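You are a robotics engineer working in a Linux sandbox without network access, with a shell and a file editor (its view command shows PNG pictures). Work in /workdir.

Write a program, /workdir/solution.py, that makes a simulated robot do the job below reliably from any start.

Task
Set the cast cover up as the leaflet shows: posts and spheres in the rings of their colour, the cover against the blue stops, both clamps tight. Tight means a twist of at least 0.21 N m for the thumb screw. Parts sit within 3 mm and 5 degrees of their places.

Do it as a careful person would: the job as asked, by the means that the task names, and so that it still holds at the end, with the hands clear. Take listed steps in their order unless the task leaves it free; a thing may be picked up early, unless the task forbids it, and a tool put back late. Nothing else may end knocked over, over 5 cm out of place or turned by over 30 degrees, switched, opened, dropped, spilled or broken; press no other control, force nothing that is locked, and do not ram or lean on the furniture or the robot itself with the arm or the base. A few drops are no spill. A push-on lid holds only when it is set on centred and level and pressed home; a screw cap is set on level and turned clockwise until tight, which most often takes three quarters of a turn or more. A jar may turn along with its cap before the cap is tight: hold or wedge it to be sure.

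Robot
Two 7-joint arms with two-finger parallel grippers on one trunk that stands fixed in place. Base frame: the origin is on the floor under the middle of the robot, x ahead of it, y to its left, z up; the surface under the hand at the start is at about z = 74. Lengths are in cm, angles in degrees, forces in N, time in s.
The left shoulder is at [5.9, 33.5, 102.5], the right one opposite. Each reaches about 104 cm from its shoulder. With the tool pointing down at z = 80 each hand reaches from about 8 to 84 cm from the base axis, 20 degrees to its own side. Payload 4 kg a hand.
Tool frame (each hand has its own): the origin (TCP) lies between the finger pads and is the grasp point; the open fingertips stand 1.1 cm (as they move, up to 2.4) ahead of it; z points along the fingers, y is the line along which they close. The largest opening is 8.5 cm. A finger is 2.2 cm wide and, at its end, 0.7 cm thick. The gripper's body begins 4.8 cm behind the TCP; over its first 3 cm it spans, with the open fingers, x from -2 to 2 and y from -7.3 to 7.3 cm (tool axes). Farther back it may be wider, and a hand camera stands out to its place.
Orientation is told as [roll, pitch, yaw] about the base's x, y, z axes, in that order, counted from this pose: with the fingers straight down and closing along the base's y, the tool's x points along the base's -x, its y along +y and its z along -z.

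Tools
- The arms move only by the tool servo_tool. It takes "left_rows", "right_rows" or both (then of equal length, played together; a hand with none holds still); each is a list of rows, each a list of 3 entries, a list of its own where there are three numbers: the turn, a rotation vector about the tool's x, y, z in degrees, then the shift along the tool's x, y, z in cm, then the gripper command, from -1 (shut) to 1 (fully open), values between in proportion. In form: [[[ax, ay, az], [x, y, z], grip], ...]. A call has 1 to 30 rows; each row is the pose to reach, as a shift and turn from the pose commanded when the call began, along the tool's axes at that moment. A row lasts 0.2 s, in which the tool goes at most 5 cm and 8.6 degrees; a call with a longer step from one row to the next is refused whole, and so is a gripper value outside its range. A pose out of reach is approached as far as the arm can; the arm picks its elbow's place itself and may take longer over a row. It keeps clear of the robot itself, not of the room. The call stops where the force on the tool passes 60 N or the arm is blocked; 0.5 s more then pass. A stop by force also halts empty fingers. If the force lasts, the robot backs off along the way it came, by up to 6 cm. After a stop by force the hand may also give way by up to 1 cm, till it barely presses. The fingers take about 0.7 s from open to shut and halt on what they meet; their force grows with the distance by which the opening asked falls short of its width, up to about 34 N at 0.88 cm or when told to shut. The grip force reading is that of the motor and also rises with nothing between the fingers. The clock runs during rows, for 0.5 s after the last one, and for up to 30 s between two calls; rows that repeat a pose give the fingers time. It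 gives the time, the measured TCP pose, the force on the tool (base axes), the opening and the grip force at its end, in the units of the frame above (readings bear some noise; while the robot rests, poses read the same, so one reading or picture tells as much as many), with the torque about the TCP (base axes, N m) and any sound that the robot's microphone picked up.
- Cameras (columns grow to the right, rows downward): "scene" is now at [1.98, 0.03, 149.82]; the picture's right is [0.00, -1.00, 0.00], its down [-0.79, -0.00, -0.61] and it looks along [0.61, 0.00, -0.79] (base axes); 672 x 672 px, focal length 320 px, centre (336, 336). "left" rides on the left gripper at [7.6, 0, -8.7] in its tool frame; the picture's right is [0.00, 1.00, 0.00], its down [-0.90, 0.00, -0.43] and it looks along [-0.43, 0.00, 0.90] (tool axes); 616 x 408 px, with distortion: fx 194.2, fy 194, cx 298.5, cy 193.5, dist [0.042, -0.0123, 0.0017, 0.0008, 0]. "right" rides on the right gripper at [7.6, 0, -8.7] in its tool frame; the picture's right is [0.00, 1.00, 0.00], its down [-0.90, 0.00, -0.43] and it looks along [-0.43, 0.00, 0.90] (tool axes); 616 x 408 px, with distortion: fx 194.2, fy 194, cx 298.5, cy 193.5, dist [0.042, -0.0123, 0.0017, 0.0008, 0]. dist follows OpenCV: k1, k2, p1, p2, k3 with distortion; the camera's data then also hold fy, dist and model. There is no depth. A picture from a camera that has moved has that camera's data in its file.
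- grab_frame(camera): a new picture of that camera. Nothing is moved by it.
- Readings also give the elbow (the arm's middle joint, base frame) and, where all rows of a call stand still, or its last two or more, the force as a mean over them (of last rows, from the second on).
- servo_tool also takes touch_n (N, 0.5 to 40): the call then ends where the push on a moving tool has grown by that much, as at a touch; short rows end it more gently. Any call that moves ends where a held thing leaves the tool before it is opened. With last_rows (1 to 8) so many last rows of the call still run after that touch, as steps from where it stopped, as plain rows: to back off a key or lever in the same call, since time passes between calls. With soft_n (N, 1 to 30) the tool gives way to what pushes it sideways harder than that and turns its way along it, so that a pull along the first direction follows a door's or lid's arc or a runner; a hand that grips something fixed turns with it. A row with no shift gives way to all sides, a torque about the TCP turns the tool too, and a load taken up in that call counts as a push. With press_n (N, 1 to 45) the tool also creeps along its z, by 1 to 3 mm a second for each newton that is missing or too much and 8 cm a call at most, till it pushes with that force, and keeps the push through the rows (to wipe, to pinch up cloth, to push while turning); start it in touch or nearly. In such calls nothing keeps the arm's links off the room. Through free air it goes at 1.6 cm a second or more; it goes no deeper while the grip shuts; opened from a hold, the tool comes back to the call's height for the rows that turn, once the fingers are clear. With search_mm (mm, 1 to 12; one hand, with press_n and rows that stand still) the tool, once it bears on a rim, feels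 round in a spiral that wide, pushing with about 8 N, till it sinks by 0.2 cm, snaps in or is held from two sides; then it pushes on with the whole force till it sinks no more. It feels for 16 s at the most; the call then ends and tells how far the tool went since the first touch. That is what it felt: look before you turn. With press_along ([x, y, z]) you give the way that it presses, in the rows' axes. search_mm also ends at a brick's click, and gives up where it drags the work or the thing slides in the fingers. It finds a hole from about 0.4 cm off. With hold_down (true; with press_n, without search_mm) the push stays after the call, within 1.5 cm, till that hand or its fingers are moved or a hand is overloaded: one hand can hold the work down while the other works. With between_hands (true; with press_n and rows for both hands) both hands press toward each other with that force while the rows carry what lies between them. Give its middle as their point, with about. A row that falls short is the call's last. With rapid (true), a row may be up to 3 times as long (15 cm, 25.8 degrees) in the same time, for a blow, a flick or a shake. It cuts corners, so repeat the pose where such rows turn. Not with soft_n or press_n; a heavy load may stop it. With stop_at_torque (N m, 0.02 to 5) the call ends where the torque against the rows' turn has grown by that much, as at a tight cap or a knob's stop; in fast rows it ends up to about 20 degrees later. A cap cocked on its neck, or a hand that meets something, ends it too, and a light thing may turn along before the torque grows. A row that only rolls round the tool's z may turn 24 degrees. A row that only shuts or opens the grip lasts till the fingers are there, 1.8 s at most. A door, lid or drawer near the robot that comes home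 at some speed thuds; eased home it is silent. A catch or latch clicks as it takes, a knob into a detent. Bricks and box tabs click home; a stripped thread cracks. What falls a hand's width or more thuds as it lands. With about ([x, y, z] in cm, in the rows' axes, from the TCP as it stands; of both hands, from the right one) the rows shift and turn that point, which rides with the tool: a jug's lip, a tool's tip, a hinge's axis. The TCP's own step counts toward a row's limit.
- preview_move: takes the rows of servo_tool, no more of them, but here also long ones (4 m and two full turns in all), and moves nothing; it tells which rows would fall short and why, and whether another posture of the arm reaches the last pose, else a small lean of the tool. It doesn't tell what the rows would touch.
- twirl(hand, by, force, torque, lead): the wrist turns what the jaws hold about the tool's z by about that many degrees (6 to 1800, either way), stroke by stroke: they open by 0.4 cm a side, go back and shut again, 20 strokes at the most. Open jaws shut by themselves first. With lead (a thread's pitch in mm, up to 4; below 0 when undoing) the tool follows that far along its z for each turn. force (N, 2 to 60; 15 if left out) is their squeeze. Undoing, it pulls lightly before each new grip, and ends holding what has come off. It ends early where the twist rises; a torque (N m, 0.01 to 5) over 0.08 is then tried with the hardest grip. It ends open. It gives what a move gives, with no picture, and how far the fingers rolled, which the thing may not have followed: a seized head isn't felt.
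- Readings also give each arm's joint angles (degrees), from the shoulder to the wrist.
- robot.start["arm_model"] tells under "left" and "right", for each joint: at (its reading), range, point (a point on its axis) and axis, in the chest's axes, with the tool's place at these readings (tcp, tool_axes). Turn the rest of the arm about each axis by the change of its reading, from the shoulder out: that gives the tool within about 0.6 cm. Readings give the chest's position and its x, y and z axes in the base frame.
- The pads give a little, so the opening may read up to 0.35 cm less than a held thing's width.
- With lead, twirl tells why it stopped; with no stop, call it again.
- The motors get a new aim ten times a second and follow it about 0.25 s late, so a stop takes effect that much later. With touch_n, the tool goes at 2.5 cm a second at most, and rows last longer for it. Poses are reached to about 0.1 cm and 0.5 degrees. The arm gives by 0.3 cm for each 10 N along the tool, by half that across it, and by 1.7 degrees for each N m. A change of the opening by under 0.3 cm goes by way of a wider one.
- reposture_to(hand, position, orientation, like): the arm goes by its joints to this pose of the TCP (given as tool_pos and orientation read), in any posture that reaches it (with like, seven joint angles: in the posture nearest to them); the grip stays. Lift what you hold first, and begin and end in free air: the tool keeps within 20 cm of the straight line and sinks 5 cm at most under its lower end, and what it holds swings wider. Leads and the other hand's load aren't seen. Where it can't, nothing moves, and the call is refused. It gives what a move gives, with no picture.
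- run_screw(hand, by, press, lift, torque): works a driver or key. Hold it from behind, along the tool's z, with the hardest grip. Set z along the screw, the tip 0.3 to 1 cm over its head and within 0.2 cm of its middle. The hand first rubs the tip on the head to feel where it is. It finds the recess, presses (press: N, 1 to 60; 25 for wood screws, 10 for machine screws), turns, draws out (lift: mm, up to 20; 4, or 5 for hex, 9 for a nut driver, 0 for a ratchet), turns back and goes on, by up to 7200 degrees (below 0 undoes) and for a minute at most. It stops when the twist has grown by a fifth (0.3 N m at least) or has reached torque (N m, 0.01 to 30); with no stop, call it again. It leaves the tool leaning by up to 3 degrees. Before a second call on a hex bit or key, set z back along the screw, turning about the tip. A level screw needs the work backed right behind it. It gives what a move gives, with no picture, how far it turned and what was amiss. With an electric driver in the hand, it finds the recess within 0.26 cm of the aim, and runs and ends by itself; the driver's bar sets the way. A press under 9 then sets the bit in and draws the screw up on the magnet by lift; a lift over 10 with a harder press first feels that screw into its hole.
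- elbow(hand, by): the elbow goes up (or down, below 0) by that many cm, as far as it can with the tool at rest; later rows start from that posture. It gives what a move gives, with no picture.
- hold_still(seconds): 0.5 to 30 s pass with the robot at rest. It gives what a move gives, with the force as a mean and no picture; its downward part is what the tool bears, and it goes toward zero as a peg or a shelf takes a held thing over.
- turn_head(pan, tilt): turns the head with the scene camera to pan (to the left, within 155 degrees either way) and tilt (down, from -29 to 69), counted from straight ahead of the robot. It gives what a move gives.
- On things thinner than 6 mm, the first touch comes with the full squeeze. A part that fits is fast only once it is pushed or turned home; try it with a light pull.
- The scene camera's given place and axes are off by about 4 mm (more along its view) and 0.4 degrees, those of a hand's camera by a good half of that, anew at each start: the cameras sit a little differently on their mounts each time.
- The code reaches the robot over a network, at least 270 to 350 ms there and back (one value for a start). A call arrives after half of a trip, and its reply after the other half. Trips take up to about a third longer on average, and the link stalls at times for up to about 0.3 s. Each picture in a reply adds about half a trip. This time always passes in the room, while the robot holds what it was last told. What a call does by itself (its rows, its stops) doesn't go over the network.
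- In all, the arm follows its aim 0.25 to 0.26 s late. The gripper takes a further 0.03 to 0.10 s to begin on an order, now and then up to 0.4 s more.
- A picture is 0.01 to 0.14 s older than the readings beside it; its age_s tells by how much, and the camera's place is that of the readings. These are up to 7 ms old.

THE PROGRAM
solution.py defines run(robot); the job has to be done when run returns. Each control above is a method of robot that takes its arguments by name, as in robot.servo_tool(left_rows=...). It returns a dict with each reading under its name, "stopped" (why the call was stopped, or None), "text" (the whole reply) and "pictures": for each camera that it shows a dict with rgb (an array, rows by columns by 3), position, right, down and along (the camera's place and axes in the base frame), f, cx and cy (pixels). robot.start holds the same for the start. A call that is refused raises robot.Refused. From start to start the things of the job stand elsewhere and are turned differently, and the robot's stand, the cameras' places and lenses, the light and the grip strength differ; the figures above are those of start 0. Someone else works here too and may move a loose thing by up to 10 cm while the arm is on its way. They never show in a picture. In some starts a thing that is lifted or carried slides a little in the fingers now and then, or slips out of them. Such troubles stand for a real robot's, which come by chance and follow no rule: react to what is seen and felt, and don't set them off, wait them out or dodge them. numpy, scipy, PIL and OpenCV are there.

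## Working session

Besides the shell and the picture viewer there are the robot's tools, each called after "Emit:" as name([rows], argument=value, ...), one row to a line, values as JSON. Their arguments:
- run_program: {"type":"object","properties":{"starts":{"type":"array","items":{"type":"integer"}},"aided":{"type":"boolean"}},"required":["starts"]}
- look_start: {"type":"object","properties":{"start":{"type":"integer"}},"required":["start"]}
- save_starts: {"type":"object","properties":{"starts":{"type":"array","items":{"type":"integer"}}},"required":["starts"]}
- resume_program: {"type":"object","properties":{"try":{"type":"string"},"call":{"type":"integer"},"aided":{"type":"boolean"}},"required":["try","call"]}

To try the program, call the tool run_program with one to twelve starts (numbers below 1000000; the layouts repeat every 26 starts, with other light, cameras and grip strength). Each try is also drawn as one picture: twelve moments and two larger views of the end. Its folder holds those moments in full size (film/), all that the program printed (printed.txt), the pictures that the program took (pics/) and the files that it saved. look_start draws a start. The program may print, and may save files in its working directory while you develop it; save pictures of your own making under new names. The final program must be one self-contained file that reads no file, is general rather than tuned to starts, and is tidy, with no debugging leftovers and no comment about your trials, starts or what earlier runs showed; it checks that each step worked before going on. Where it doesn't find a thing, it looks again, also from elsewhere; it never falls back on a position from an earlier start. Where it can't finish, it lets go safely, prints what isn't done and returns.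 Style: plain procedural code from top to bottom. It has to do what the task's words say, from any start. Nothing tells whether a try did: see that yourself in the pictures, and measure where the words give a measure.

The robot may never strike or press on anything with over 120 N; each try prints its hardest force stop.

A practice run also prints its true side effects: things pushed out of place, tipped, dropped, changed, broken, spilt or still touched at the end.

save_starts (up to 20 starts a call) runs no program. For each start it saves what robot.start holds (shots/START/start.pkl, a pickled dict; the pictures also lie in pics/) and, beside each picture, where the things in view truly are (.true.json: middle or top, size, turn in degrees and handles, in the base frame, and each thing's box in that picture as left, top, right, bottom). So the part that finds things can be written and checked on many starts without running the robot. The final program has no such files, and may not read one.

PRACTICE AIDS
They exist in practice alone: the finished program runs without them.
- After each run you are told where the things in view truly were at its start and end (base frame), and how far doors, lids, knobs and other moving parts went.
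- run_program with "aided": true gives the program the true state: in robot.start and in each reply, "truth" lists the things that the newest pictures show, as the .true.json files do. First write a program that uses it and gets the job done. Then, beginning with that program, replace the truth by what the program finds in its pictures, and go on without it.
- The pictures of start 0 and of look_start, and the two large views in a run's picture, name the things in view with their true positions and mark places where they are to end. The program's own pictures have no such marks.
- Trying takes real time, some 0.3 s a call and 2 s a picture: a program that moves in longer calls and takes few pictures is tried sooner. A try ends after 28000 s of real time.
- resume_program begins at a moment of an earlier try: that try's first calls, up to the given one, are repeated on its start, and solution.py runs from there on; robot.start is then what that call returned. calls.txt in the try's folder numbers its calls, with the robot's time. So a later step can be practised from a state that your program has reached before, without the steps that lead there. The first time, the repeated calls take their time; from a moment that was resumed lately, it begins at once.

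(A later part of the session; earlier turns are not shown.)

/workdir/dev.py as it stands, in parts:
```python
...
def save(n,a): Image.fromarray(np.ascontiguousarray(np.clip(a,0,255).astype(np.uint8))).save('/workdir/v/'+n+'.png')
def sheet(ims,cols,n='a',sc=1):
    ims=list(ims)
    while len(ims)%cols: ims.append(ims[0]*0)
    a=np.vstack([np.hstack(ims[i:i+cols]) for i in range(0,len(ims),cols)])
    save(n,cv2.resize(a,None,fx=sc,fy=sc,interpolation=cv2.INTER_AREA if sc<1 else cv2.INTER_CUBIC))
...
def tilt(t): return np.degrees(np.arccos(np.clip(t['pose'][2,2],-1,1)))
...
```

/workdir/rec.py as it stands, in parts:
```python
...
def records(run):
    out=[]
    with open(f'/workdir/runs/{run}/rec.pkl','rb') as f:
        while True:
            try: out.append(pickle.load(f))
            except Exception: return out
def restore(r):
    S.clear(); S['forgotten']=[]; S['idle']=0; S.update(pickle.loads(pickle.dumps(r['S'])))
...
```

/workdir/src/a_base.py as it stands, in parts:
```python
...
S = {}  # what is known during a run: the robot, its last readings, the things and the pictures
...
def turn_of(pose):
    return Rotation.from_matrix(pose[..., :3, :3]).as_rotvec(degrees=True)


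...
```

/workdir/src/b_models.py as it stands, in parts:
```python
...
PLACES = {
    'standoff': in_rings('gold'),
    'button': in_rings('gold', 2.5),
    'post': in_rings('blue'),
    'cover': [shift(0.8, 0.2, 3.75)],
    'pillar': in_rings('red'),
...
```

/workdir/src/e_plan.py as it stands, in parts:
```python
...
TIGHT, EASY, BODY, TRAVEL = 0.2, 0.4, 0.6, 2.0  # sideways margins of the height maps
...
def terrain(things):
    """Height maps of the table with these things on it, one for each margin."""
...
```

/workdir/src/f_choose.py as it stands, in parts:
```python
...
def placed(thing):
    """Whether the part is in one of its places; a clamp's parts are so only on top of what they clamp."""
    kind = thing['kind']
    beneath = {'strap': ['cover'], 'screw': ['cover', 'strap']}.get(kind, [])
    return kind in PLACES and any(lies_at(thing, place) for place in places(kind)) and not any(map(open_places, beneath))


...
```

```bash
cd /workdir; cat src/c1_views.py src/c2_render.py
```

```text
# ---------------------------------------------------------------- pictures and calibration

def make_view(name, picture):
    """An undistorted picture with its camera, and the places of both hands at that moment."""
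    lens = np.array([[picture['f'], 0, picture['cx']], [0, picture.get('fy', picture['f']), picture['cy']], [0, 0, 1.0]])
    rgb = np.asarray(picture['rgb'], np.float32)
    maps = cv2.initUndistortRectifyMap(lens, np.array(picture.get('dist', [0] * 5), float), None, lens, rgb.shape[1::-1], cv2.CV_32F)
    given = pose_from(picture['position'], [picture['right'], picture['down'], picture['along']])
    rgb = cv2.remap(rgb, *maps, cv2.INTER_CUBIC, borderMode=cv2.BORDER_REPLICATE).clip(0, 255)
    return {'name': name, 'lens': lens, 'given': given, 'pose': given @ S['mounts'][name], 'rgb': rgb,
            'blind': cv2.remap(np.zeros(rgb.shape[:2], np.uint8), *maps, cv2.INTER_NEAREST, borderValue=1) > 0,
            'hands': [(tool(hand), S['now'][hand + '_width']) for hand in HANDS]}


def project(view, points):
    local = (points - view['pose'][:3, 3]) @ view['pose'][:3, :3]
    return local[..., :2] / np.maximum(local[..., 2:], 0.5) * np.diag(view['lens'])[:2] + view['lens'][:2, 2]


def sample(image, pixels, outside=0.0):
    """The image's values at these pixels, given as rows by columns by 2."""
    return cv2.remap(image, pixels.astype(np.float32), None, cv2.INTER_LINEAR, borderValue=(outside,) * 4)


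def level_grid(xs, ys, z):
    return np.stack(np.meshgrid(xs, ys, [z], indexing='ij'), -1)[:, :, 0]


def ring_contrasts(image):
    red, green, blue = image.transpose(2, 0, 1)
    return {'white': image.min(2), 'blue': blue - red, 'gold': green - blue, 'red': red - green}


def ring_template(half, cell, width):
    return np.exp(-((np.hypot(*np.mgrid[-half:half + 1, -half:half + 1]) * cell - 1.18) / width) ** 2).astype(np.float32)


def find_plate(views):
    """The plate's rough x, y, z and yaw, from the pattern of its coloured rings, or None."""
    cell, kernel = 0.3, np.ones((5, 5))
    grid = level_grid(np.arange(20, 90, cell), np.arange(-50, 50, cell), 75.6)
    template = ring_template(7, cell, 0.25)
    response = dict.fromkeys(RINGS, 0)
    for view in views:
        image = sample(view['rgb'], project(view, grid), 120)
        dark = np.clip((115 - cv2.morphologyEx(image.mean(2), cv2.MORPH_OPEN, kernel)) / 25, 0, 1)
        for colour, contrast in ring_contrasts(image).items():
            lines = np.clip(cv2.morphologyEx(contrast, cv2.MORPH_TOPHAT, kernel) / 50, 0, 1) * dark
            response[colour] += cv2.filter2D(lines, -1, template / template.sum())
    best, place = 3, None
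    for yaw in range(-45, 46):
        total = 0
        for colour, holes in RINGS.items():
            for i, j in holes:
                dx, dy, _ = apply(turn(Z * yaw), [i, j, 0]) * PITCH / cell
                total += cv2.warpAffine(response[colour], np.float32([[1, 0, -dy], [0, 1, -dx]]), grid.shape[1::-1])
        if total.max() > best:
            best, place = total.max(), np.r_[grid[np.unravel_index(total.argmax(), total.shape)], yaw]
    return place


def measure_rings(view, plate):
    """The rings that the view shows clearly: their places on the plate and in the picture."""
    cell, found = 0.05, []
    template = ring_template(32, cell, 0.2)
    patch = level_grid(np.arange(-45, 46) * cell, np.arange(-45, 46) * cell, 0)
    for colour, holes in RINGS.items():
        for i, j in holes:
            centre = apply(plate, [i * PITCH, j * PITCH, 0])
            pixels = project(view, centre + patch)
            if unit(view['pose'][:3, 3] - centre)[2] < 0.5 or pixels.min() < 0 or (pixels >= view['rgb'].shape[1::-1]).any():
                continue
            match = cv2.matchTemplate(ring_contrasts(sample(view['rgb'], pixels))[colour], template, cv2.TM_CCOEFF_NORMED)
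            a, b = np.unravel_index(match.argmax(), match.shape)
            if match[a, b] > 0.85 and min(a, b) > 0 and max(a, b) < len(match) - 1:
                offset = np.array([a + peak(*match[a - 1:a + 2, b]), b + peak(*match[a, b - 1:b + 2])]) - 13
                found.append([i * PITCH, j * PITCH, 0, *project(view, centre + np.r_[offset * cell, 0])])
    return np.array(found).reshape(-1, 5)


def peak(before, top, after):
    return 0.5 * (before - after) / np.minimum(before - 2 * top + after, -1e-9)


def calibrate(views, place):
    """Finds the plate and how the hand cameras sit on their mounts; returns the plate's pose, or None."""
    def set_poses(x):
        for hand, error in zip(HANDS, x[4:].reshape(2, 6)):
            S['mounts'][hand] = shift(error[:3]) @ turn(error[3:])
        for view in views:
            view['pose'] = view['given'] @ S['mounts'][view['name']]
        return shift(x[:3]) @ turn(Z * x[3])

    def residuals(x):
        plate = set_poses(x)
        errors = [(project(view, apply(plate, found[:, :3])) - found[:, 3:]).ravel() for view, found in zip(views, rings)]
        return np.r_[np.concatenate(errors) / 0.25, x[4:] / 0.3]

    x = np.r_[place, np.zeros(12)]
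    for _ in range(3):
        plate = set_poses(x)
        rings = [measure_rings(view, plate) for view in views]
        x = least_squares(residuals, x, loss='soft_l1').x
    counts = [sum(len(found) for view, found in zip(views, rings) if view['name'] == hand) for hand in HANDS]
    return set_poses(x) if min(counts) >= 12 else None


# ---------------------------------------------------------------- comparing things with pictures

def rays_through(view, pixels):
    flat = (pixels - view['lens'][:2, 2]) / np.diag(view['lens'])[:2]
    return np.concatenate([flat, np.ones_like(flat[..., :1])], -1) @ view['pose'][:3, :3].T


def window_rays(view, window):
    right, down, ahead = (view['pose'][:3, :3] @ inv(view['lens'])).T
    return np.arange(window[0].start, window[0].stop)[:, None, None] * down + (np.arange(window[1].start, window[1].stop)[:, None] * right + ahead)


def draw(view, pieces, pose):
    """For each piece in view: its window in the picture, its depth there and its material."""
    layers = []
    for part in pieces:
        points = apply(pose, part['points'])
        if ((points - view['pose'][:3, 3]) @ view['pose'][:3, 2]).max() < 3:
            continue
        pixels = project(view, points)
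        low = np.maximum(np.floor(pixels.min(0)), 0).astype(int)
        high = np.minimum(np.ceil(pixels.max(0)) + 1, view['rgb'].shape[1::-1]).astype(int)
        if (low < high).all():
            window = np.s_[low[1]:high[1], low[0]:high[0]]
            if part['material'] in SHINY:
                distance, upward = cast(part, pose, view['pose'][:3, 3], window_rays(view, window), shine=True)
                layers.append((window, distance, np.where(upward, *SHINY)))
            else:
                distance = cast(part, pose, view['pose'][:3, 3], window_rays(view, window))
                layers.append((window, distance, np.broadcast_to(part['material'], distance.shape)))
    return layers


def paint(depth, materials, layers):
    for window, distance, material in layers:
        nearer = distance < depth[window]
        depth[window][nearer] = distance[nearer]
        materials[window][nearer] = material[nearer]


def prepare(view):
    """Adds the bare table and the hands as the view must show them, and its colours relative to the table's."""
    rays = window_rays(view, tuple(slice(0, n) for n in view['rgb'].shape[:2]))
    depth = ((S['table'] - view['pose'][2, 3]) / np.minimum(rays[..., 2], -1e-3)).astype(np.float32)
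    ground = apply(inv(S['plate']), view['pose'][:3, 3] + rays * depth[..., None])[..., :2]
    on_table = ((ground > S['edges'][0]) & (ground < S['edges'][1])).all(-1)
    materials = np.where(on_table, MATERIAL['table'], MATERIAL['room']).astype(np.uint8)
    for hand, (pose, opening) in zip(HANDS, view['hands']):
        paint(depth, materials, draw(view, hand_pieces(opening)[:-3 if hand == view['name'] else None], pose))
    depth[view['blind']], materials[view['blind']] = 0, MATERIAL['robot']
    hands = cv2.dilate((materials == MATERIAL['robot']).astype(np.uint8), np.ones((5, 5))) > 0
    depth[hands] = cv2.erode(depth, np.ones((5, 5)))[hands]
    materials[hands] = MATERIAL['robot']
    red, green, blue = view['rgb'].transpose(2, 0, 1)
    tan = (materials == MATERIAL['table']) & (green > 80) & (red > 1.17 * blue) & (red < 2.2 * blue)
    if tan.sum() > 2000:
        S['tan'][view['name']] = np.median(view['rgb'][tan], axis=0)
    view['light'] = view['rgb'] / S['tan'][view['name']] * TABLE_TINT
    red, green, blue = cv2.GaussianBlur(view['light'], None, 0.6).transpose(2, 0, 1) + np.float32(0.05)
    view['colour'] = np.dstack([np.log((red + green + blue) / 3.09), (red - blue) / (red + blue),
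                                (red + blue - 2 * green) / (red + blue + 2 * green)])
    view['other'] = np.max([likelihood(view['colour'], MATERIAL[name]) - 5 for name in ('print', 'gold', 'red')], axis=0)
    view['bare'], view['layers'], view['slope'] = (depth, materials), {}, np.float32(rays[..., 2])
    return view


def likelihood(colours, material):
    """The log likelihood of the colours under the material; the table may lie in shadow."""
    light, warmth, tint = ((colours[..., i] - COLOUR_MEANS[:, i][material]) / COLOUR_SPREADS[:, i][material] for i in range(3))
    light = np.where((material == MATERIAL['table']) & (light < 0), 0.35 * light, light)
    return COLOUR_PEAKS[material] - 4 * np.log1p((light * light + warmth * warmth + tint * tint) / 5)


def likeness(colours, material):
    """As likelihood, but steel that mirrors the ground may look like the table or the plate."""
    plain, mirror = likelihood(colours, material), material == MATERIAL['mirror']
    if not np.any(mirror):
        return plain
    mirrored = np.maximum(likelihood(colours, MATERIAL['mirrored table']), likelihood(colours, MATERIAL['black']) - 1)
    return np.where(mirror, np.maximum(plain, mirrored), plain)


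def backdrop(view, things):
    """What the view should show with these things in it: depth, materials, and where materials meet."""
    depth, materials = (image.copy() for image in view['bare'])
    for thing in things:
        key = thing['kind'], thing['pose'].tobytes()
        if key not in view['layers']:
            view['layers'][key] = draw(view, MODELS[thing['kind']], thing['pose'])
        paint(depth, materials, view['layers'][key])
    kernel = np.ones((3, 3))
    return {'view': view, 'depth': depth, 'materials': materials,
            'range': (cv2.erode(materials, kernel), cv2.dilate(materials, kernel))}


def evidence(back, where, material):
    """From -1 to 1: how much better the material explains these pixels than the backdrop does."""
    colours = back['view']['colour'][where]
    low, high = back['range'][0][where], back['range'][1][where]
    rival = np.maximum(likelihood(colours, low), likelihood(colours, high))
    own = likeness(colours, material)
    odds = own - np.maximum(rival, back['view']['other'][where])
    odds = np.where(material == MATERIAL['mirror'], np.minimum(odds, np.maximum(own - likelihood(colours, MATERIAL['steel']) + 2, -1)), odds)
    odds = np.where(low == high, odds, np.minimum(odds, np.maximum(odds - 4, 0)))
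    odds = np.where(high == MATERIAL['room'], np.minimum(odds, 0.3), odds)
    return np.where(high == MATERIAL['robot'], 0, np.tanh(odds / 3))


def score(thing, backs):
    """The evidence for the thing summed over its silhouettes, and their area, both in square cm."""
    total = area = 0
    for back in backs:
        view = back['view']
        layers = draw(view, MODELS[thing['kind']], thing['pose'])
        for window, distance, material in layers:
            shown = (distance < back['depth'][window]) & (back['materials'][window] != MATERIAL['robot'])
            rows, columns = np.nonzero(shown)
            where, distance = (rows + window[0].start, columns + window[1].start), distance[shown]
            size = np.square(distance / view['lens'][0, 0]) * np.minimum(1, 30 / distance) ** 2
            for (down, across), other, _ in layers:
                inside = (where[0] >= down.start) & (where[0] < down.stop) & (where[1] >= across.start) & (where[1] < across.stop)
                size[inside] *= other[where[0][inside] - down.start, where[1][inside] - across.start] >= distance[inside]
            total += evidence(back, where, material[shown]) @ size
            area += size @ (material[shown] != back['materials'][where])
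    return total, area


def outline(thing, back):
    """Points on the thing's visible outline: in space, in the picture, their outward normals and materials."""
    view, pose, pieces = back['view'], thing['pose'], MODELS[thing['kind']]
    found = []
    for i, part in enumerate(pieces):
        points = apply(pose, part['points'])
        hull = cv2.convexHull(project(view, points).astype(np.float32), returnPoints=False)[:, 0]
        loop = points[np.r_[hull, hull[0]]]
        sides = np.diff(project(view, loop), axis=0)
        lengths = np.r_[0, np.cumsum(norm(sides, axis=1) + 1e-6)]
        places = np.interp(np.arange(1, lengths[-1], max(2, lengths[-1] / 150)), lengths, np.arange(len(loop)))
        side = places.astype(int)
        spots = loop[side] + (loop[side + 1] - loop[side]) * (places - side)[:, None]
        if part['material'] not in (MATERIAL['print'], MATERIAL['room']):
            found.append(np.c_[spots, unit(sides[side])[:, ::-1] * (1, -1), np.full((len(side), 2), (part['material'], i))])
    found = np.vstack(found)
    pixels, depth = project(view, found[:, :3]), (found[:, :3] - view['pose'][:3, 3]) @ view['pose'][:3, 2]
    keep = (depth > 4) & ((pixels > 3) & (pixels < np.array(view['rgb'].shape[1::-1]) - 4)).all(1)
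    found, pixels, depth = found[keep], pixels[keep], depth[keep]
    where = tuple(pixels.round().astype(int).T[::-1])
    keep = (back['depth'][where] > depth - 0.35) & (back['materials'][where] != MATERIAL['robot'])
    rays = rays_through(view, pixels + 1.2 * found[:, 3:5])
    under = np.full(len(rays), -1)
    for i, part in enumerate(pieces):
        distance = np.where(found[:, 6] == i, np.inf, cast(part, pose, view['pose'][:3, 3], rays))
        keep &= (distance > depth - 0.35) & (np.isinf(distance) | (found[:, 5] != part['material']))
        under[np.isfinite(distance)] = part['material']
    return found[keep, :3], pixels[keep], found[keep, 3:5], found[keep, 5].astype(int), under[keep]


def find_edges(back, pixels, normals, materials, under, span):
    """Along each normal: how many pixels off the real edge lies, and how clear it is, from 0 to 1."""
    view = back['view']
    steps = np.arange(-span - 3, span + 4)
    lines = (pixels[:, None] + normals[:, None] * steps[:, None]).clip(0, np.array(view['rgb'].shape[1::-1]) - 1)
    light, colours = np.sqrt(sample(view['light'], lines)), sample(view['colour'], lines)
    behind = back['materials'][tuple(np.moveaxis(lines.round().astype(int), -1, 0)[::-1])]
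    clear = (behind != MATERIAL['robot'])[:, 3:-3]
    behind = np.where(under[:, None] < 0, behind, under[:, None])
    rival = np.maximum(likelihood(colours, behind), likelihood(colours, MATERIAL['print']) - 1)
    own = likeness(colours, materials[:, None])
    own = np.where(materials[:, None] == MATERIAL['mirror'], np.maximum(own, likelihood(colours, MATERIAL['steel'])), own)
    own = 0.5 + 0.5 * np.tanh((own - rival) / 3)
    change = light[:, 3:-1] - light[:, 1:-3]
    slope = np.sqrt(np.square(change.mean(-1)) + 8 * change.var(-1))
    top = (slope[:, 1:-1] >= slope[:, :-2]) & (slope[:, 1:-1] >= slope[:, 2:])
    inner, outer = np.maximum(own[:, 1:-5], own[:, 2:-4]), np.minimum(own[:, 5:-1], own[:, 6:])
    sides = np.where(behind[:, 3:-3] == materials[:, None], 1.6 * inner, inner * (1 - 0.85 * outer))
    clarity = np.tanh(slope[:, 1:-1] / 0.08) * sides * top * clear
    rows, best = np.arange(len(lines)), (clarity / (1 + np.square(steps[3:-3] / span))).argmax(1)
    fine = peak(slope[rows, best], slope[rows, best + 1], slope[rows, best + 2]).clip(-0.5, 0.5)
    return steps[3:-3][best] + fine, clarity[rows, best]


def fit(thing, backs, spans=(6, 4, 3, 2, 2)):
    """Moves the thing until its outline lies on the pictures' edges, keeping it out of the table.

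    Each row of its freedom is a shift and a turn about its centre, of the size that may be expected.
    Returns the moved thing, with the share of its outline that the pictures bear out.
    """
    thing, freedom = dict(thing), thing['freedom']
    total = np.zeros(len(freedom))
    for span in spans:
        middle = centre(thing)
        normal_matrix, gradient, support, count = np.eye(len(freedom)), -total, 0, 0
        for back in backs:
            points, pixels, normals, materials, under = outline(thing, back)
            if len(points) < 4:
                continue
            offsets, clarity = find_edges(back, pixels, normals, materials, under, span)
            motion = freedom[:, None, :3] + np.cross(np.radians(freedom[:, None, 3:]), points - middle)
            slopes = ((project(back['view'], points + 1e-3 * motion) - pixels) * normals).sum(-1) * 1e3
            weights = clarity / (1 + np.square(offsets / (0.4 * span)))
            normal_matrix = normal_matrix + slopes * weights @ slopes.T
            gradient = gradient + slopes @ (weights * offsets)
            support, count = support + weights.sum(), count + len(points)
        below = corners(thing)[corners(thing)[:, 2] < S['table'] - 0.02]
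        lifts = (freedom[:, None, :3] + np.cross(np.radians(freedom[:, None, 3:]), below - middle))[..., 2]
        firmness = 3e4 / (len(below) + 1)
        step = np.linalg.solve(normal_matrix + firmness * lifts @ lifts.T, gradient + firmness * lifts @ (S['table'] - below[:, 2]))
        total += step
        change = step @ freedom
        thing['pose'] = shift(middle + change[:3]) @ turn(change[3:]) @ shift(-middle) @ thing['pose']
        thing['support'], thing['outline'] = support / (count + 10), count
    return thing


FREE = np.diag([1, 1, 1, 20, 20, 20.0])
FLAT = FREE[[0, 1, 5]]
```

```bash
cd /workdir; cat src/c3_find.py; cat rec.py dev.py ed.py t11.py
```

```text
# ---------------------------------------------------------------- finding things

AT_REST = 1.2  # how much a pose in which a thing can rest is preferred to one that fits as well


def find_table_edges(views):
    """The table's corners in the plate's frame, from where the pictures show its colour."""
    grid = level_grid(np.arange(-40, 70, 0.5), np.arange(-90, 90, 0.5), -PLATE_THICKNESS)
    tan = 0
    for view in views:
        colours = sample(view['colour'], project(view, apply(S['plate'], grid)), 9)
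        tan = tan + (likelihood(colours, MATERIAL['table']) > likelihood(colours, MATERIAL['print']) + 2)
    _, regions, sizes, _ = cv2.connectedComponentsWithStats(cv2.morphologyEx(np.uint8(tan > 0), cv2.MORPH_OPEN, np.ones((5, 5))))
    top = regions == 1 + sizes[1:, cv2.CC_STAT_AREA].argmax()
    xs, ys = grid[top.sum(1) > 30, 0, 0], grid[0, top.sum(0) > 30, 1]
    return np.array([[xs[0], ys[0]], [xs[-1], ys[-1]]])


def votes(backs, material, grid):
    """The mean evidence for the material at the grid's points, over the views that see them."""
    total, seen = np.zeros((2, grid.shape[2], *grid.shape[:2]), np.float32)
    for back in backs:
        view = back['view']
        if 'height' not in back:
            back['height'] = np.float32(view['pose'][2, 3] + back['depth'] * view['slope'] + 99 * (back['materials'] == MATERIAL['robot']))
        weight = np.minimum(1, 35 / np.maximum(back['depth'], 1)) ** 2
        image = cv2.merge([evidence(back, np.s_[:, :], material) * weight, weight, back['height'] - 200])
        for k, start in enumerate(grid[0, 0]):
            steps = np.c_[grid[0, 1, k] - start, grid[1, 0, k] - start, start - view['pose'][:3, 3]]
            steps = view['lens'] @ view['pose'][:3, :3].T @ steps
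            layer = cv2.warpPerspective(image, steps, grid.shape[1::-1], flags=cv2.WARP_INVERSE_MAP | cv2.INTER_NEAREST)
            ahead = steps[2, 0] * np.arange(grid.shape[1]) + (steps[2, 1] * np.arange(len(grid)) + steps[2, 2])[:, None]
            visible = (layer[..., 2] + 200 < start[2] + 0.3) & (ahead > 3)
            total[k] += layer[..., 0] * visible
            seen[k] += layer[..., 1] * visible
    return np.moveaxis(total / (seen + 0.5), 0, -1)


def table_grid(cell, heights):
    low, high = S['edges']
    axes = np.arange(low[0] - 2, min(high[0], 50), cell), np.arange(low[1], high[1], cell), heights - PLATE_THICKNESS
    return apply(S['plate'], np.stack(np.meshgrid(*axes, indexing='ij'), -1))


def judged(thing, backs):
    thing['score'], area = score(thing, backs)
    thing['match'] = thing['score'] / (area + 1)
    thing['sunk'] = thing['kind'] in COUNTS and sunk(thing)
    thing['doubt'] = sum(kind == thing['kind'] and norm(spot - centre(thing)) < 1.5 for kind, spot in S['forgotten'])
    return thing


def find_flat(kind, backs):
    """Guesses at a thing that lies flat on the table, from the shape of its footprint."""
    height, material, xs, ys = {'leaflet': (0.5, 'white', (0, 1.5), (-21, 21)), 'cover': (0.6, 'cast', (-6.2, 6.2), (-6.8, 6.8)),
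                                'post rack': (2, 'white', (-7.8, 7.8), (-7.8, 7.8)),
                                'sphere rack': (2, 'white', (-5.5, 5.5), (-7.8, 7.8)),
                                'strap rest': (1.2, 'white', (-5.5, 5.5), (-7.8, 7.8))}[kind]
    cell = 0.5
    grid = table_grid(cell, np.array([height]))
    image, grid = votes(backs, MATERIAL[material], grid)[..., 0], grid[:, :, 0]
    patch = level_grid(*[np.arange(-48, 49) * cell] * 2, 0)
    yaws, responses = np.arange(-90, 90, 4), []
    for yaw in yaws:
        x, y, _ = np.moveaxis(apply(turn(-Z * yaw), patch), -1, 0)
        outside = np.max([xs[0] - x, x - xs[1] - 6 * (kind == 'leaflet'), ys[0] - y, y - ys[1]], axis=0)
        template = 1.0 * ((outside < 0) & (x < xs[1])) - ((outside > 0) & (outside < 2) & (x < xs[1] + 2))
        responses.append(cv2.filter2D(image, -1, template, borderType=cv2.BORDER_CONSTANT))
    responses, guesses = np.array(responses), []
    for _ in range(3):
        k, i, j = np.unravel_index(responses.argmax(), responses.shape)
        pose = shift(*grid[i, j, :2], S['table']) @ turn(Z * yaws[k] + turn_of(S['plate']))
        for yaw in {'cover': (0, 90, 180, 270), 'strap rest': (0, 180)}.get(kind, (0,)):
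            guesses.append(judged(fit({'kind': kind, 'pose': pose @ turn(Z * yaw), 'freedom': FLAT}, backs, (9, 6, 4, 2, 2)), backs))
        responses[:, norm(grid - grid[i, j], axis=-1) < 7] = -np.inf
    return guesses


@cache
def spine(kind):
    """Points along a part's length, with their materials and weights; also the direction of that length."""
    axis = 0 if kind == 'strap' else 2
    points, materials, weights = [], [], []
    for part in solids(kind):
        low, high = part['points'].min(0), part['points'].max(0)
        count = int(np.ceil((high - low)[axis] / 0.7 - 0.1))
        for s in (np.arange(count) + 0.5) / count:
            points.append(np.where(np.arange(3) == axis, low + s * (high - low), (low + high) / 2))
            materials.append(MATERIAL['steel'] if part['material'] in SHINY else part['material'])
            weights.append((high - low)[1] * (high - low)[axis] / count)
    return np.array(points), materials, np.array(weights), np.eye(3)[axis]


def guess_part(kind, material, seed, grid, volumes, backs):
    """The best fit of the part among poses that put a piece of that material at the seed."""
    points, materials, weights, axis = spine(kind)
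    headings = np.vstack([Z, -Z, [apply(turn(Z * a), X) for a in range(0, 360, 15)], directions(90)])
    anchors = points[np.array(materials) == material]
    lifts = np.array([-0.8, 0, 0.8])[:, None, None, None, None] * Z
    spots = seed + lifts + ((points - anchors[:, None]) @ axis)[:, None, :, None] * headings[:, None]
    steps = np.array([grid[1, 0, 0], grid[0, 1, 0], grid[0, 0, 1]]) - grid[0, 0, 0]
    cells = np.round((spots - grid[0, 0, 0]) @ inv(steps)).astype(int).clip(0, np.array(grid.shape[:3]) - 1)
    merit = sum(w * volumes[m][tuple(np.moveaxis(cells[..., k, :], -1, 0))] for k, (m, w) in enumerate(zip(materials, weights)))
    merit -= (spots[..., 2] < S['table'] + 0.1) @ weights
    merit[..., :26] += 0.6
    guesses = []
    for _ in range(14):
        lift, anchor, k = np.unravel_index(merit.argmax(), merit.shape)
        merit[:, :, headings @ headings[k] > 0.93] = -np.inf
        attitudes = [turn(swing(Z, headings[k]))]
        if kind == 'strap':
            level = turn(Z * np.degrees(np.arctan2(headings[k][1], headings[k][0])))
            attitudes = [level @ turn(-Y * np.degrees(np.arcsin(headings[k][2]))) @ turn(X * roll) for roll in (0, 90)]
        for attitude in attitudes:
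            guess = {'kind': kind, 'pose': shift(seed + lifts[lift].ravel()) @ attitude @ shift(-anchors[anchor]), 'freedom': FREE}
            guesses.append(max((judged(other, backs) for other in [guess, *resting(guess, backs)]), key=merit_of))
    best = max((judged(fit(guess, backs), backs) for guess in sorted(guesses, key=merit_of)[-5:]), key=merit_of)
    return max(best, refit(best, backs), key=merit_of)


def sunk(thing):
    """Whether the part's middle line runs inside the table or a fixture, other than in a hole."""
    line = apply(thing['pose'], spine(thing['kind'])[0])
    inside = line[line[:, 2] < surface(line) + 0.05]
    return len(inside) > 0 and cKDTree(np.array(seats(thing['kind']))[:, :2]).query(inside[:, :2])[0].max() > 0.5


def merit_of(thing):
    return thing['score'] * (0.1 + thing.get('support', 0)) * thing.get('credit', 1) / (1 + thing['sunk'] + 0.5 * thing['doubt'])


def surface(points):
    """The height of the table or of the fixture under each point."""
    eye = S['plate'][:3, 3] + 1e6 * Z
    rays = (points - eye) / 1e6
    tops = [eye[2] + cast(part, thing['pose'], eye, rays) * rays[..., 2]
            for thing in S['things'] if thing['kind'] in HOLES for part in solids(thing['kind']) if part['material'] != MATERIAL['print']]
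    return np.maximum(np.max(tops, axis=0), S['table'])


def places(kind):
    return [S['plate'] @ place for place in PLACES[kind]]


def seats(kind):
    """The points at which a round part may sit in a hole."""
    holes = {**HOLES, 'standoff': [(0, 0, 2.5)] * (kind == 'button')}
    points = [apply(thing['pose'], hole) for thing in S['things'] for hole in holes.get(thing['kind'], [])]
    return [np.r_[point[:2], S['table'] + 7.35] for point in points] if kind == 'screw' else points


def seated(kind, place):
    """A part at rest in its place or in a hole, with the freedom that is left to it there."""
    thing = {'kind': kind, 'pose': place, 'credit': AT_REST, 'freedom': FLAT if kind == 'cover' else 0.02 * FLAT}
    if kind in ('strap', 'screw'):
        pivot, turns = (np.zeros(3), [10 * Z]) if kind == 'strap' else (-SCREW_LENGTH * Z, [2 * X, 2 * Y])
        thing['freedom'] = np.array([np.r_[np.cross(np.radians(w), centre(thing) - apply(place, pivot)), w] for w in turns])
    if kind == 'screw':
        thing['freedom'] = np.r_[thing['freedom'], FREE[[2]], 0.05 * FREE[:2]]
    return thing


def lying(kind, pose):
    return {'kind': kind, 'pose': pose, 'freedom': FLAT, 'credit': AT_REST}


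def resting(thing, backs):
    """The thing in each nearby pose in which it could be at rest."""
    kind, pose, middle = thing['kind'], thing['pose'], centre(thing)
    sight = backs[0]['view']['pose'][:3, 3] - middle
    up, tilt = pose[2, :3], np.radians(LYING_TILT.get(kind, 90))
    ups = {'cover': [Z], 'strap': [Z, -Z, Y, -Y]}.get(kind, [Z, -Z, unit(np.r_[up[:2] + 1e-6, 0]) * np.sin(tilt) + Z * np.cos(tilt)])
    found = []
    for side in (side for side in ups if side @ up > 0.5):
        level = shift(middle) @ turn(swing(pose[:3, :3] @ side, Z)) @ shift(-middle) @ pose
        lowest = corners({'kind': kind, 'pose': level})[:, 2].min()
        found.append(lying(kind, shift(sight / sight[2] * (surface(middle) - lowest)) @ level))
    if kind not in ROUND:
        found += [seated(kind, place) for place in places(kind) if norm(centre({'kind': kind, 'pose': place}) - middle) < 1.5]
    elif up[2] > 0.7:
        near = [seat for seat in seats(kind) if norm(seat - pose[:3, 3]) < 1.5]
        found += [seated(kind, shift(*seat[:2], (pose[2, 3] if kind == 'screw' else seat[2]))) for seat in near]
    return found


def refit(thing, backs):
    """The thing fitted anew to these views, either way round; a pose at rest gets the benefit of the doubt."""
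    kind = thing['kind']
    middle = MODELS[kind][0]['points'].mean(0)
    poses = [thing['pose'] @ shift(middle) @ turn(Y * angle) @ shift(-middle) for angle in (0, 180)]
    loose = [fit({'kind': kind, 'pose': pose, 'freedom': FREE}, backs) for pose in poses]
    guesses = [guess for other in loose for guess in resting(other, backs)]
    if kind == 'button':
        heads = [shift(apply(pose, middle)) for pose in (thing['pose'], loose[0]['pose'])]
        poses = [head @ turn(Y * angle) for head in heads for angle in (0, 180)]
        poses += [heads[1] @ turn(Z * yaw) @ turn(Y * 90) for yaw in range(0, 360, 45)]
        guesses += [guess for pose in poses for guess in resting({'kind': kind, 'pose': pose @ shift(-middle)}, backs)]
    guesses = [fit(guess, backs) for guess in guesses]
    return max((judged(guess, backs) for guess in loose + guesses), key=merit_of)


def nearest_views(backs, point, count=7):
    """The backdrops of the views that see the point from nearest."""
    seeing = []
    for back in backs:
        view = back['view']
        column, row = project(view, point).round().astype(int)
        height, width = back['depth'].shape
        if 0 <= column < width and 0 <= row < height and back['materials'][row, column] != MATERIAL['robot']:
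            seeing.append(back)
    return sorted(seeing, key=lambda back: norm(back['view']['pose'][:3, 3] - point))[:count]


def missing(kind):
    return COUNTS.get(kind, 1) - sum(thing['kind'] == kind for thing in S['things'])


def forget(thing):
    """Takes a thing that wasn't where it seemed to be for missing; that spot is trusted less from now on."""
    S['things'] = without(thing)
    S['forgotten'].append((thing['kind'], centre(thing)))


def convincing(thing):
    body = apply(thing['pose'], MODELS[thing['kind']][0]['points'].mean(0))
    match = 0.05 if thing.get('credit', 1) > 1 else 0.2
    support = max(0.12, 0.24 - 0.2 * thing['match'])
    return thing['match'] > match and thing['support'] > support and thing['outline'] > 20 and body[2] > surface(body) + 0.1


def find_parts(material, kinds, views):
    """Adds the missing parts of these kinds that the views show, starting from patches of the material."""
    material = MATERIAL[material]
    backs = [backdrop(view, S['things']) for view in views]
    grid = table_grid(0.5, np.arange(0.4, 11, 0.6))
    volumes = {m: votes(backs, m, grid) for m in {m for kind in kinds for m in spine(kind)[1]}}
    strength = gaussian_filter(volumes[material], 0.8, mode='nearest')
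    guesses = []
    for _ in range(2 * sum(map(missing, kinds)) + 3):
        cell = np.unravel_index(strength.argmax(), strength.shape)
        if strength[cell] < 0.15:
            break
        seed, near = grid[cell], nearest_views(backs, grid[cell])
        strength[norm((grid - seed) * (1, 1, 0.5), axis=-1) < 1.6] = 0
        if not near:
            continue
        found = [guess_part(kind, material, seed, grid, volumes, near) for kind in kinds]
        guesses += found
        best = max(found, key=merit_of)
        if convincing(best):
            for spot in apply(best['pose'], spine(best['kind'])[0]):
                strength[norm(grid - spot, axis=-1) < 1.5] = 0
    while guesses:
        best = max(guesses, key=merit_of)
        guesses = [guess for guess in guesses if guess is not best]
        if convincing(best) and missing(best['kind']):
            S['things'].append(best)
            backs = [backdrop(view, S['things']) for view in views]
            guesses = [judged(guess, nearest_views(backs, centre(guess))) for guess in guesses if gap(guess, best) > -0.3]


def find_seated(kind, views):
    """Tries every hole for a missing part that hardly stands out from the fixture."""
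    for _ in range(missing(kind)):
        backs = [backdrop(view, S['things']) for view in views]
        guesses = [judged(seated(kind, shift(seat)), nearest_views(backs, seat)) for seat in seats(kind)]
        found = []
        for guess in sorted((guess for guess in guesses if guess['score']), key=lambda guess: guess['match'])[-4:]:
            near = nearest_views(backs, guess['pose'][:3, 3])
            found += [judged(fit(guess, near), near), refit(guess, near)]
        found = [guess for guess in found if convincing(guess) and guess.get('credit', 1) > 1]
        if not found:
            break
        S['things'].append(max(found, key=merit_of))


def gap(part, thing):
    """How far the middle line of the part keeps from the thing's surface; negative inside it."""
    points = apply(inv(thing['pose']) @ part['pose'], spine(part['kind'])[0])
    return min((points @ p['planes'][:, :3].T + p['planes'][:, 3]).max(1).min() for p in MODELS[thing['kind']])


def find_missing(views):
    """Searches the views for every thing that is not known yet."""
    for kind in (*FIXTURES, 'cover'):
        if missing(kind):
            guesses = [guess for guess in find_flat(kind, [backdrop(view, S['things']) for view in views]) if convincing(guess)]
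            S['things'] += sorted(guesses, key=merit_of)[-1:]
    for material, kinds in (('red', ('pillar', 'strap')), ('blue', ('post',)), ('gold', ('standoff',)), ('white', ('sphere',)),
                            ('black', ('screw',)), ('steel', ('sphere', 'screw', 'button'))):
        for _ in range(2):
            wanted = [kind for kind in kinds if missing(kind)]
            if wanted:
                find_parts(material, wanted, views)
        if len(kinds) == 1 or material == 'steel':
            find_seated(kinds[-1], views)
from dev import *
import json
def records(run):
    out=[]
    with open(f'/workdir/runs/{run}/rec.pkl','rb') as f:
        while True:
            try: out.append(pickle.load(f))
            except Exception: return out
def restore(r):
    S.clear(); S['forgotten']=[]; S['idle']=0; S.update(pickle.loads(pickle.dumps(r['S'])))
def view_of(run,R,n):
    r=next(r for r in R if r['tag']=='pic' and r['n']==n); keep=S.get('now'); S['now']=r['now']
    k=[x['n'] for x in R if x['tag']=='pic'].index(n)
    f=sorted(glob.glob(f'/workdir/runs/{run}/pics/*.png'),key=lambda g:int(os.path.basename(g).split('_')[0]))[3+k]
    assert np.allclose(json.load(open(f[:-3]+'json'))['position'],r['pic']['position'],atol=0.02),f
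    v=make_view(r['hand'],dict(r['pic'],rgb=np.array(Image.open(f).convert('RGB')))); v['n']=n; v['truth']=r['truth']; S['now']=keep
    return v
import pickle,glob,time,sys,os
for f in sorted(glob.glob('/workdir/src/[a-w]*.py')): exec(compile(open(f).read(),f,'exec'))
from PIL import Image
np.set_printoptions(suppress=True,linewidth=200,precision=2)
LAY=[0,1,2,3,5,6,8,11,16,18,22,24]
def save(n,a): Image.fromarray(np.ascontiguousarray(np.clip(a,0,255).astype(np.uint8))).save('/workdir/v/'+n+'.png')
def sheet(ims,cols,n='a',sc=1):
    ims=list(ims)
    while len(ims)%cols: ims.append(ims[0]*0)
    a=np.vstack([np.hstack(ims[i:i+cols]) for i in range(0,len(ims),cols)])
    save(n,cv2.resize(a,None,fx=sc,fy=sc,interpolation=cv2.INTER_AREA if sc<1 else cv2.INTER_CUBIC))
def load(s,run='011'):
    st,O=pickle.load(open(f'/workdir/runs/{run}_start{s}/survey.pkl','rb'))
    S.clear(); S['forgotten']=[]; S['mounts']={k:np.eye(4) for k in ('left','right','scene')}; S['now']=st
    S['shoulder']={h:np.array(st['chest position'])+np.array(st['arm_model'][h]['point'][1]) for h in HANDS}
    first=[make_view(k,p) for k,p in st['pictures'].items()]
    views=[];T={}
    for o in O:
        S['now']=o['r']; views.append(make_view(o['hand'],o))
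        for t in o['truth'] or []: T[(t['name'],tuple(t['centre']))]=t
    cf=f'/workdir/v/cal{run}_{s}.pkl'
    if os.path.exists(cf): S['mounts'],S['plate']=pickle.load(open(cf,'rb'))
    else:
        S['plate']=calibrate(views+[v for v in first if v['name']!='scene'],find_plate(first)); pickle.dump((S['mounts'],S['plate']),open(cf,'wb'))
    for v in views+first: v['pose']=v['given']@S['mounts'][v['name']]
    S['table']=S['plate'][2,3]-1.6
    return views,first,list(T.values())
def rect(v,o,ex,ey,w,h,res):
    i,j=np.meshgrid((np.arange(w)-w/2)*res,(np.arange(h)-h/2)*res)
    uv=project(v,np.array(o)+i[...,None]*np.array(ex)+j[...,None]*np.array(ey)).astype(np.float32)
    return cv2.remap(v['rgb'],uv,None,cv2.INTER_CUBIC)
NAMES={'standoff':'standoff','rest button':'button','stop post':'post','datum sphere':'sphere','heel pillar':'pillar','clamp strap':'strap','cast gearbox cover':'cover','thumb screw':'screw'}
def ready(s,run='011'):
    V,F,T=load(s,run); S['edges']=np.array([[-19,-55],[45,55.]]); S['tan']={}
    for v in V: prepare(v)
    return V,F,T
def boxcentre(t):
    P=np.vstack([p['points'] for p in MODELS[t['kind']]]); return apply(t['pose'],(P.min(0)+P.max(0))/2)
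def overlay(v,things,sc=3,crop=None,others=()):
    x0,y0,x1,y1=crop or (0,0,616,408)
    M=np.float32([[sc,0,-x0*sc+(sc-1)/2],[0,sc,-y0*sc+(sc-1)/2]])
    a=np.ascontiguousarray(cv2.warpAffine(v['rgb'],M,(int((x1-x0)*sc),int((y1-y0)*sc)),flags=cv2.INTER_CUBIC).clip(0,255).astype(np.uint8))
    for t in things:
        b=backdrop(v,[o for o in [*things,*others] if o is not t])
        for p in outline(t,b)[1]:
            q=M@[*p,1]; cv2.circle(a,(int(round(q[0])),int(round(q[1]))),0 if sc<4 else 1,(0,255,0),-1)
    return a
def crops(t,V,others=(),n=6,size=220,pad=1.25):
    c=centre(t); out=[]
    def vis(v): return len(outline(t,backdrop(v,[o for o in others if o is not t]))[0])
    for v in sorted(V,key=lambda v:-vis(v))[:n]:
        uv=project(v,corners(t)); m=(uv.min(0)+uv.max(0))/2; h=max((uv.max(0)-uv.min(0)).max()/2*pad,12); h=min(h,300)
        out.append(cv2.resize(overlay(v,[t],size/2/h,(m[0]-h,m[1]-h,m[0]+h,m[1]+h),others),(size,size)))
    while len(out)<n: out.append(out[0]*0)
    return out
def full(s,run='011'):
    V,F,T=ready(s,run); S['edges']=find_table_edges(V)
    for v in V: prepare(v)
    S['things']=[{'kind':'plate','pose':S['plate']}]
    return V,F,T
def tilt(t): return np.degrees(np.arccos(np.clip(t['pose'][2,2],-1,1)))
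def report(T,verbose=True):
    used=[];out=[]
    for t in S['things'][1:]:
        c=boxcentre(t); m=min((x for x in T if NAMES[x['name']]==t['kind']),key=lambda x:norm(c-x['centre']),default=None)
        if m is not None and norm(c-m['centre'])>3: m=None
        if m: used.append(m)
        bad=m is not None and (norm(c-m['centre'])>0.22 or (abs(tilt(t)-m['tilt'])>5 and t['kind']!='strap'))
        if verbose or bad or (m is None and t['kind'] in('standoff','button','post','sphere','cover')): print('  %-11s'%t['kind'],c-[*S['plate'][:2,3],74],'t%.0f m%.2f s%.2f n%d'%(tilt(t),t['match'],t['support'],t['outline']),*( (c-m['centre'],m['tilt']) if m else ()),'BAD'*int(bad))
    for x in T:
        if not any(x is u for u in used): print('  MISSED',x['name'],np.array(x['centre'])-[*S['plate'][:2,3],74],x['tilt'])
    ms={k:missing(k) for k in (*COUNTS,*FIXTURES) if missing(k)}
    if ms: print('  missing',ms)
def extra_views(path):
    out=[]
    for o in pickle.load(open(path,'rb')):
        S['now']=o['r']; v=prepare(make_view(o['hand'],o)); v['tag']=o.get('tag'); v['truth']=o.get('truth'); out.append(v)
    return out
def sub(f,a,b):
    f='/workdir/src/'+f if '/' not in f else f
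    s=open(f).read(); assert s.count(a)==1,(f,s.count(a),a); open(f,'w').write(s.replace(a,b))
def setfn(f,name,new):
    import re
    f='/workdir/src/'+f; s=open(f).read()
    m=re.search(r'^def '+name+r'\(.*?(?=^\S|\Z)',s,re.S|re.M); m=re.search(r'^def '+name+r'\(.*?\n(?=\n\n\S|\Z)',s,re.S|re.M); assert m,name
    open(f,'w').write(s[:m.start()]+new.strip('\n')+'\n'+s[m.end():])
from dev import *
def lean(p): return np.degrees(np.arccos(-p[2,2]))*np.sign(p[2,0]+1e-9)
for s in eval(sys.argv[1]):
    V,F,T=load(s); S['things']=pickle.load(open(f'v/things{s}.pkl','rb')); S['failures']=[]; S['idle']=0; S['hand']='left'; S['edges']=np.array([[-20,-64.5],[40,64.5]]); print('==',s,S['plate'][:2,3])
    for t in S['things'][1:]:
        low=corners(t)[:,2].min()
        if low<S['table']-0.05: t['pose']=shift(0,0,S['table']-low)@t['pose']
    n=0
    for kind in PLACES:
        while open_places(kind) and any(t['kind']==kind for t in loose_parts()) and n<40:
            t0=time.time(); p=next_plan(kind); n+=1
            if p['cost']<np.inf:
                t,g=p['thing'],p['goal']; park=not any(np.allclose(g['pose'],q) for q in places(t['kind']))
                if p['cost']>float(sys.argv[2]) or park: print('  %-9s t%3.0f %-5s cost %.1f lean %3.0f %3.0f gap %.2f'%(t['kind'],tilt(t),p['hand'],p['cost'],lean(p['pick']),lean(p['put']),(p['opening']-p['width'])/2),np.round(arm_shape(p['hand'],p['pick'])),np.round(arm_shape(p['hand'],p['put'])),(centre(t)-S['plate'][:3,3])[:2].round(),'SPARE w%.1f'%p['width']*p['spare'],'%.1f s'%(time.time()-t0),*(('PARK',g['hole'],(g['pose'][:2,3]-S['plate'][:2,3]).round()) if park else ()))
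                t['pose']=g.get('rest',g['pose']); S['hand']=p['hand']
            else:
                t=[t for t in loose_parts() if t['kind']==kind][0]; print('  %-9s t%3.0f NONE'%(kind,tilt(t)),(centre(t)-S['plate'][:3,3])[:2].round(),'%.1f s'%(time.time()-t0)); t['pose']=open_places(kind)[0]
    print('  moves',n,flush=True)
```

```bash
cd /workdir; export OMP_NUM_THREADS=1; cat t12.py; ls runs/013_start1 runs/013_start8; cat > t18.py <<'EOF'
from rec import *
for run,n in (('013_start1',402),('013_start8',259)):
    R=records(run); r=[r for r in R if r['tag']=='plan' and r['n']>=n][0]; restore(r)
    print(run,r['n'],r['kind'],S['plate'][:3,3],turn_of(S['plate']),S['edges'])
    for t in S['things']: print('  ',t['kind'],(t['pose'][:3,3]-S['plate'][:3,3]).round(2),'tilt %.0f'%tilt(t),turn_of(t['pose']).round(), placed(t) if t['kind'] in PLACES else '')
    h=terrain(S['things'])[TIGHT]
    im=cv2.applyColorMap(np.uint8(np.clip((h-S['table'])/8,0,1)**0.6*255),cv2.COLORMAP_TURBO)[::-1,::-1,::-1]
    save(run,im[300:900,200:1500])
sheet([np.array(Image.open(f'v/{r}.png')) for r in ('013_start1','013_start8')],1)
EOF
python t18.py
```

```text
from dev import *
ims=[]
for s,kind,xy in eval(sys.argv[1]):
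    V,F,T=load(s); S['things']=pickle.load(open(f'v/things{s}.pkl','rb'))
    t=min((t for t in S['things'] if t['kind']==kind),key=lambda t:norm((centre(t)-S['plate'][:3,3])[:2]-xy)); c=centre(t)
    print(s,kind,'tilt %.0f'%tilt(t),'centre',c-S['plate'][:3,3],'axis',t['pose'][:3,2 if kind!='strap' else 0],'low %.2f'%(corners(t)[:,2].min()-S['table']))
    vs=sorted(V,key=lambda v:norm(v['pose'][:2,3]-c[:2]))
    for v in vs[:2]: ims.append(rect(v,[*c[:2],S['table']+1],[0,-1,0],[-1,0,0],320,320,0.06))
    keep=[o for o in S['things'] if o is t or o['kind'] not in PLACES]
    h=terrain(keep)[TIGHT]; i,j=((c[:2]-MAP_CORNER)/CELL).astype(int); h=h[i-96:i+96,j-96:j+96][::-1,::-1]
    ims.append(cv2.resize(cv2.applyColorMap(np.uint8(np.clip((h-S['table'])*50,0,255)),cv2.COLORMAP_JET)[...,::-1],(320,320),interpolation=cv2.INTER_NEAREST).astype(np.float32))
sheet(ims,6)
runs/013_start1:
calls.txt
film
film.png
log.txt
pics
printed.txt
rec.pkl
solution.py

runs/013_start8:
calls.txt
film
film.png
log.txt
pics
printed.txt
rec.pkl
solution.py
013_start1 402 strap [46.99  5.93 75.61] [ 0.    0.   -0.03] [[-20.  -65. ]
 [ 39.5  64.5]]
   plate [0. 0. 0.] tilt 0 [ 0.  0. -0.] 
   leaflet [26.02 -4.04 -1.6 ] tilt 0 [0. 0. 6.] 
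   post rack [-6.  28.5 -1.6] tilt 0 [ -0.  -0. -90.] 
   sphere rack [ -4.03 -28.48  -1.6 ] tilt 0 [ 0.  0. -0.] 
   strap rest [ 13.79 -29.29  -1.6 ] tilt 0 [ 0.  0. -0.] 
   strap [ 20.12 -38.18  -1.59] tilt 0 [  -0.    0. -169.] False
   sphere [-14.01 -22.03  -0.3 ] tilt 0 [ 0.  0. -1.] False
   sphere [  1.14 -46.11  -0.3 ] tilt 0 [-0.  0.  3.] False
   sphere [-15.69 -32.5   -0.3 ] tilt 0 [0. 0. 7.] False
   sphere [ -1.44 -28.5    0.4 ] tilt 0 [ 0.  0. -0.] False
   screw [ 14.94 -11.67  -0.25] tilt 82 [-59. -56.  -3.] False
   screw [ -3.89 -17.45  -0.24] tilt 82 [20. 79. -4.] False
   standoff [-4.  4.  0.] tilt 0 [ 0.  0. -0.] True
   standoff [4. 4. 0.] tilt 0 [ 0.  0. -0.] True
   standoff [-0. -4.  0.] tilt 0 [ 0.  0. -0.] True
   button [-4.   4.   2.5] tilt 0 [ 0.  0. -0.] True
   button [4.  4.  2.5] tilt 0 [ 0.  0. -0.] True
   button [-0.  -4.   2.5] tilt 0 [ 0.  0. -0.] True
   post [8. 4. 0.] tilt 0 [ 0.  0. -0.] True
   post [ 8. -4.  0.] tilt 0 [ 0.  0. -0.] True
   post [-4.  8.  0.] tilt 0 [ 0.  0. -0.] True
   cover [0.92 0.24 3.75] tilt 0 [ 0.  0. -0.] True
   pillar [ -0.01 -12.     0.  ] tilt 0 [ 0.  0. -0.] True
   pillar [ 0.01 12.    0.  ] tilt 0 [ 0.  0. -0.] True
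   strap [ -0.01 -12.     4.4 ] tilt 0 [ 0.  0. 90.] True
013_start8 259 button [62.    5.94 75.66] [ 0.    0.   -0.03] [[-20.  -64.5]
 [ 44.5  64.5]]
   plate [0. 0. 0.] tilt 0 [ 0.  0. -0.] 
   leaflet [23.04  6.8  -1.6 ] tilt 0 [0. 0. 5.] 
   post rack [-6.   28.49 -1.6 ] tilt 0 [ -0.  -0. -90.] 
   sphere rack [ -2.93 -31.06  -1.6 ] tilt 0 [0. 0. 4.] 
   strap rest [ 10.98 -28.54  -1.6 ] tilt 0 [ 0.  0. -0.] 
   cover [11.8  27.67 -1.6 ] tilt 0 [-0. -0. -0.] False
   strap [ 10.58 -19.22  -1.59] tilt 0 [ 0. -0. 60.] False
   pillar [ 11.98 -39.49  -0.3 ] tilt 0 [-0. -0.  2.] False
   pillar [ 17.08 -47.44  -0.3 ] tilt 0 [-0. -0.  2.] False
   post [-13.26  11.14  -0.3 ] tilt 0 [  0.   0. -16.] False
   post [-0.8  28.49  0.4 ] tilt 0 [ 0.  0. -0.] False
   post [ 6.49 41.93 -0.3 ] tilt 0 [ 0. -0. 28.] False
   sphere [-12.66 -32.69  -0.3 ] tilt 0 [ 0.  0. 13.] False
   sphere [  0.04 -36.09   0.4 ] tilt 0 [0. 0. 0.] False
   sphere [-16.29  -7.28  -0.3 ] tilt 0 [-0. -0.  1.] False
   sphere [ -0.33 -30.89   0.4 ] tilt 0 [0. 0. 0.] False
   screw [ 25.45 -22.08  -0.23] tilt 81 [71. 40. 12.] False
   button [-16.57  30.41  -0.35] tilt 180 [ -5. 180.   0.] False
   screw [  7.97 -27.93   0.68] tilt 102 [-97. -32.   5.] False
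   strap [  3.7  -46.44  -1.59] tilt 0 [  0.   0. 180.] False
   standoff [4. 4. 0.] tilt 0 [ 0.  0. -0.] True
   standoff [-4.  4.  0.] tilt 0 [ 0.  0. -0.] True
   standoff [-0. -4.  0.] tilt 0 [ 0.  0. -0.] True
   button [-4.   4.   2.5] tilt 0 [ 0.  0. -0.] True
   button [4.  4.  2.5] tilt 0 [ 0.  0. -0.] True
```

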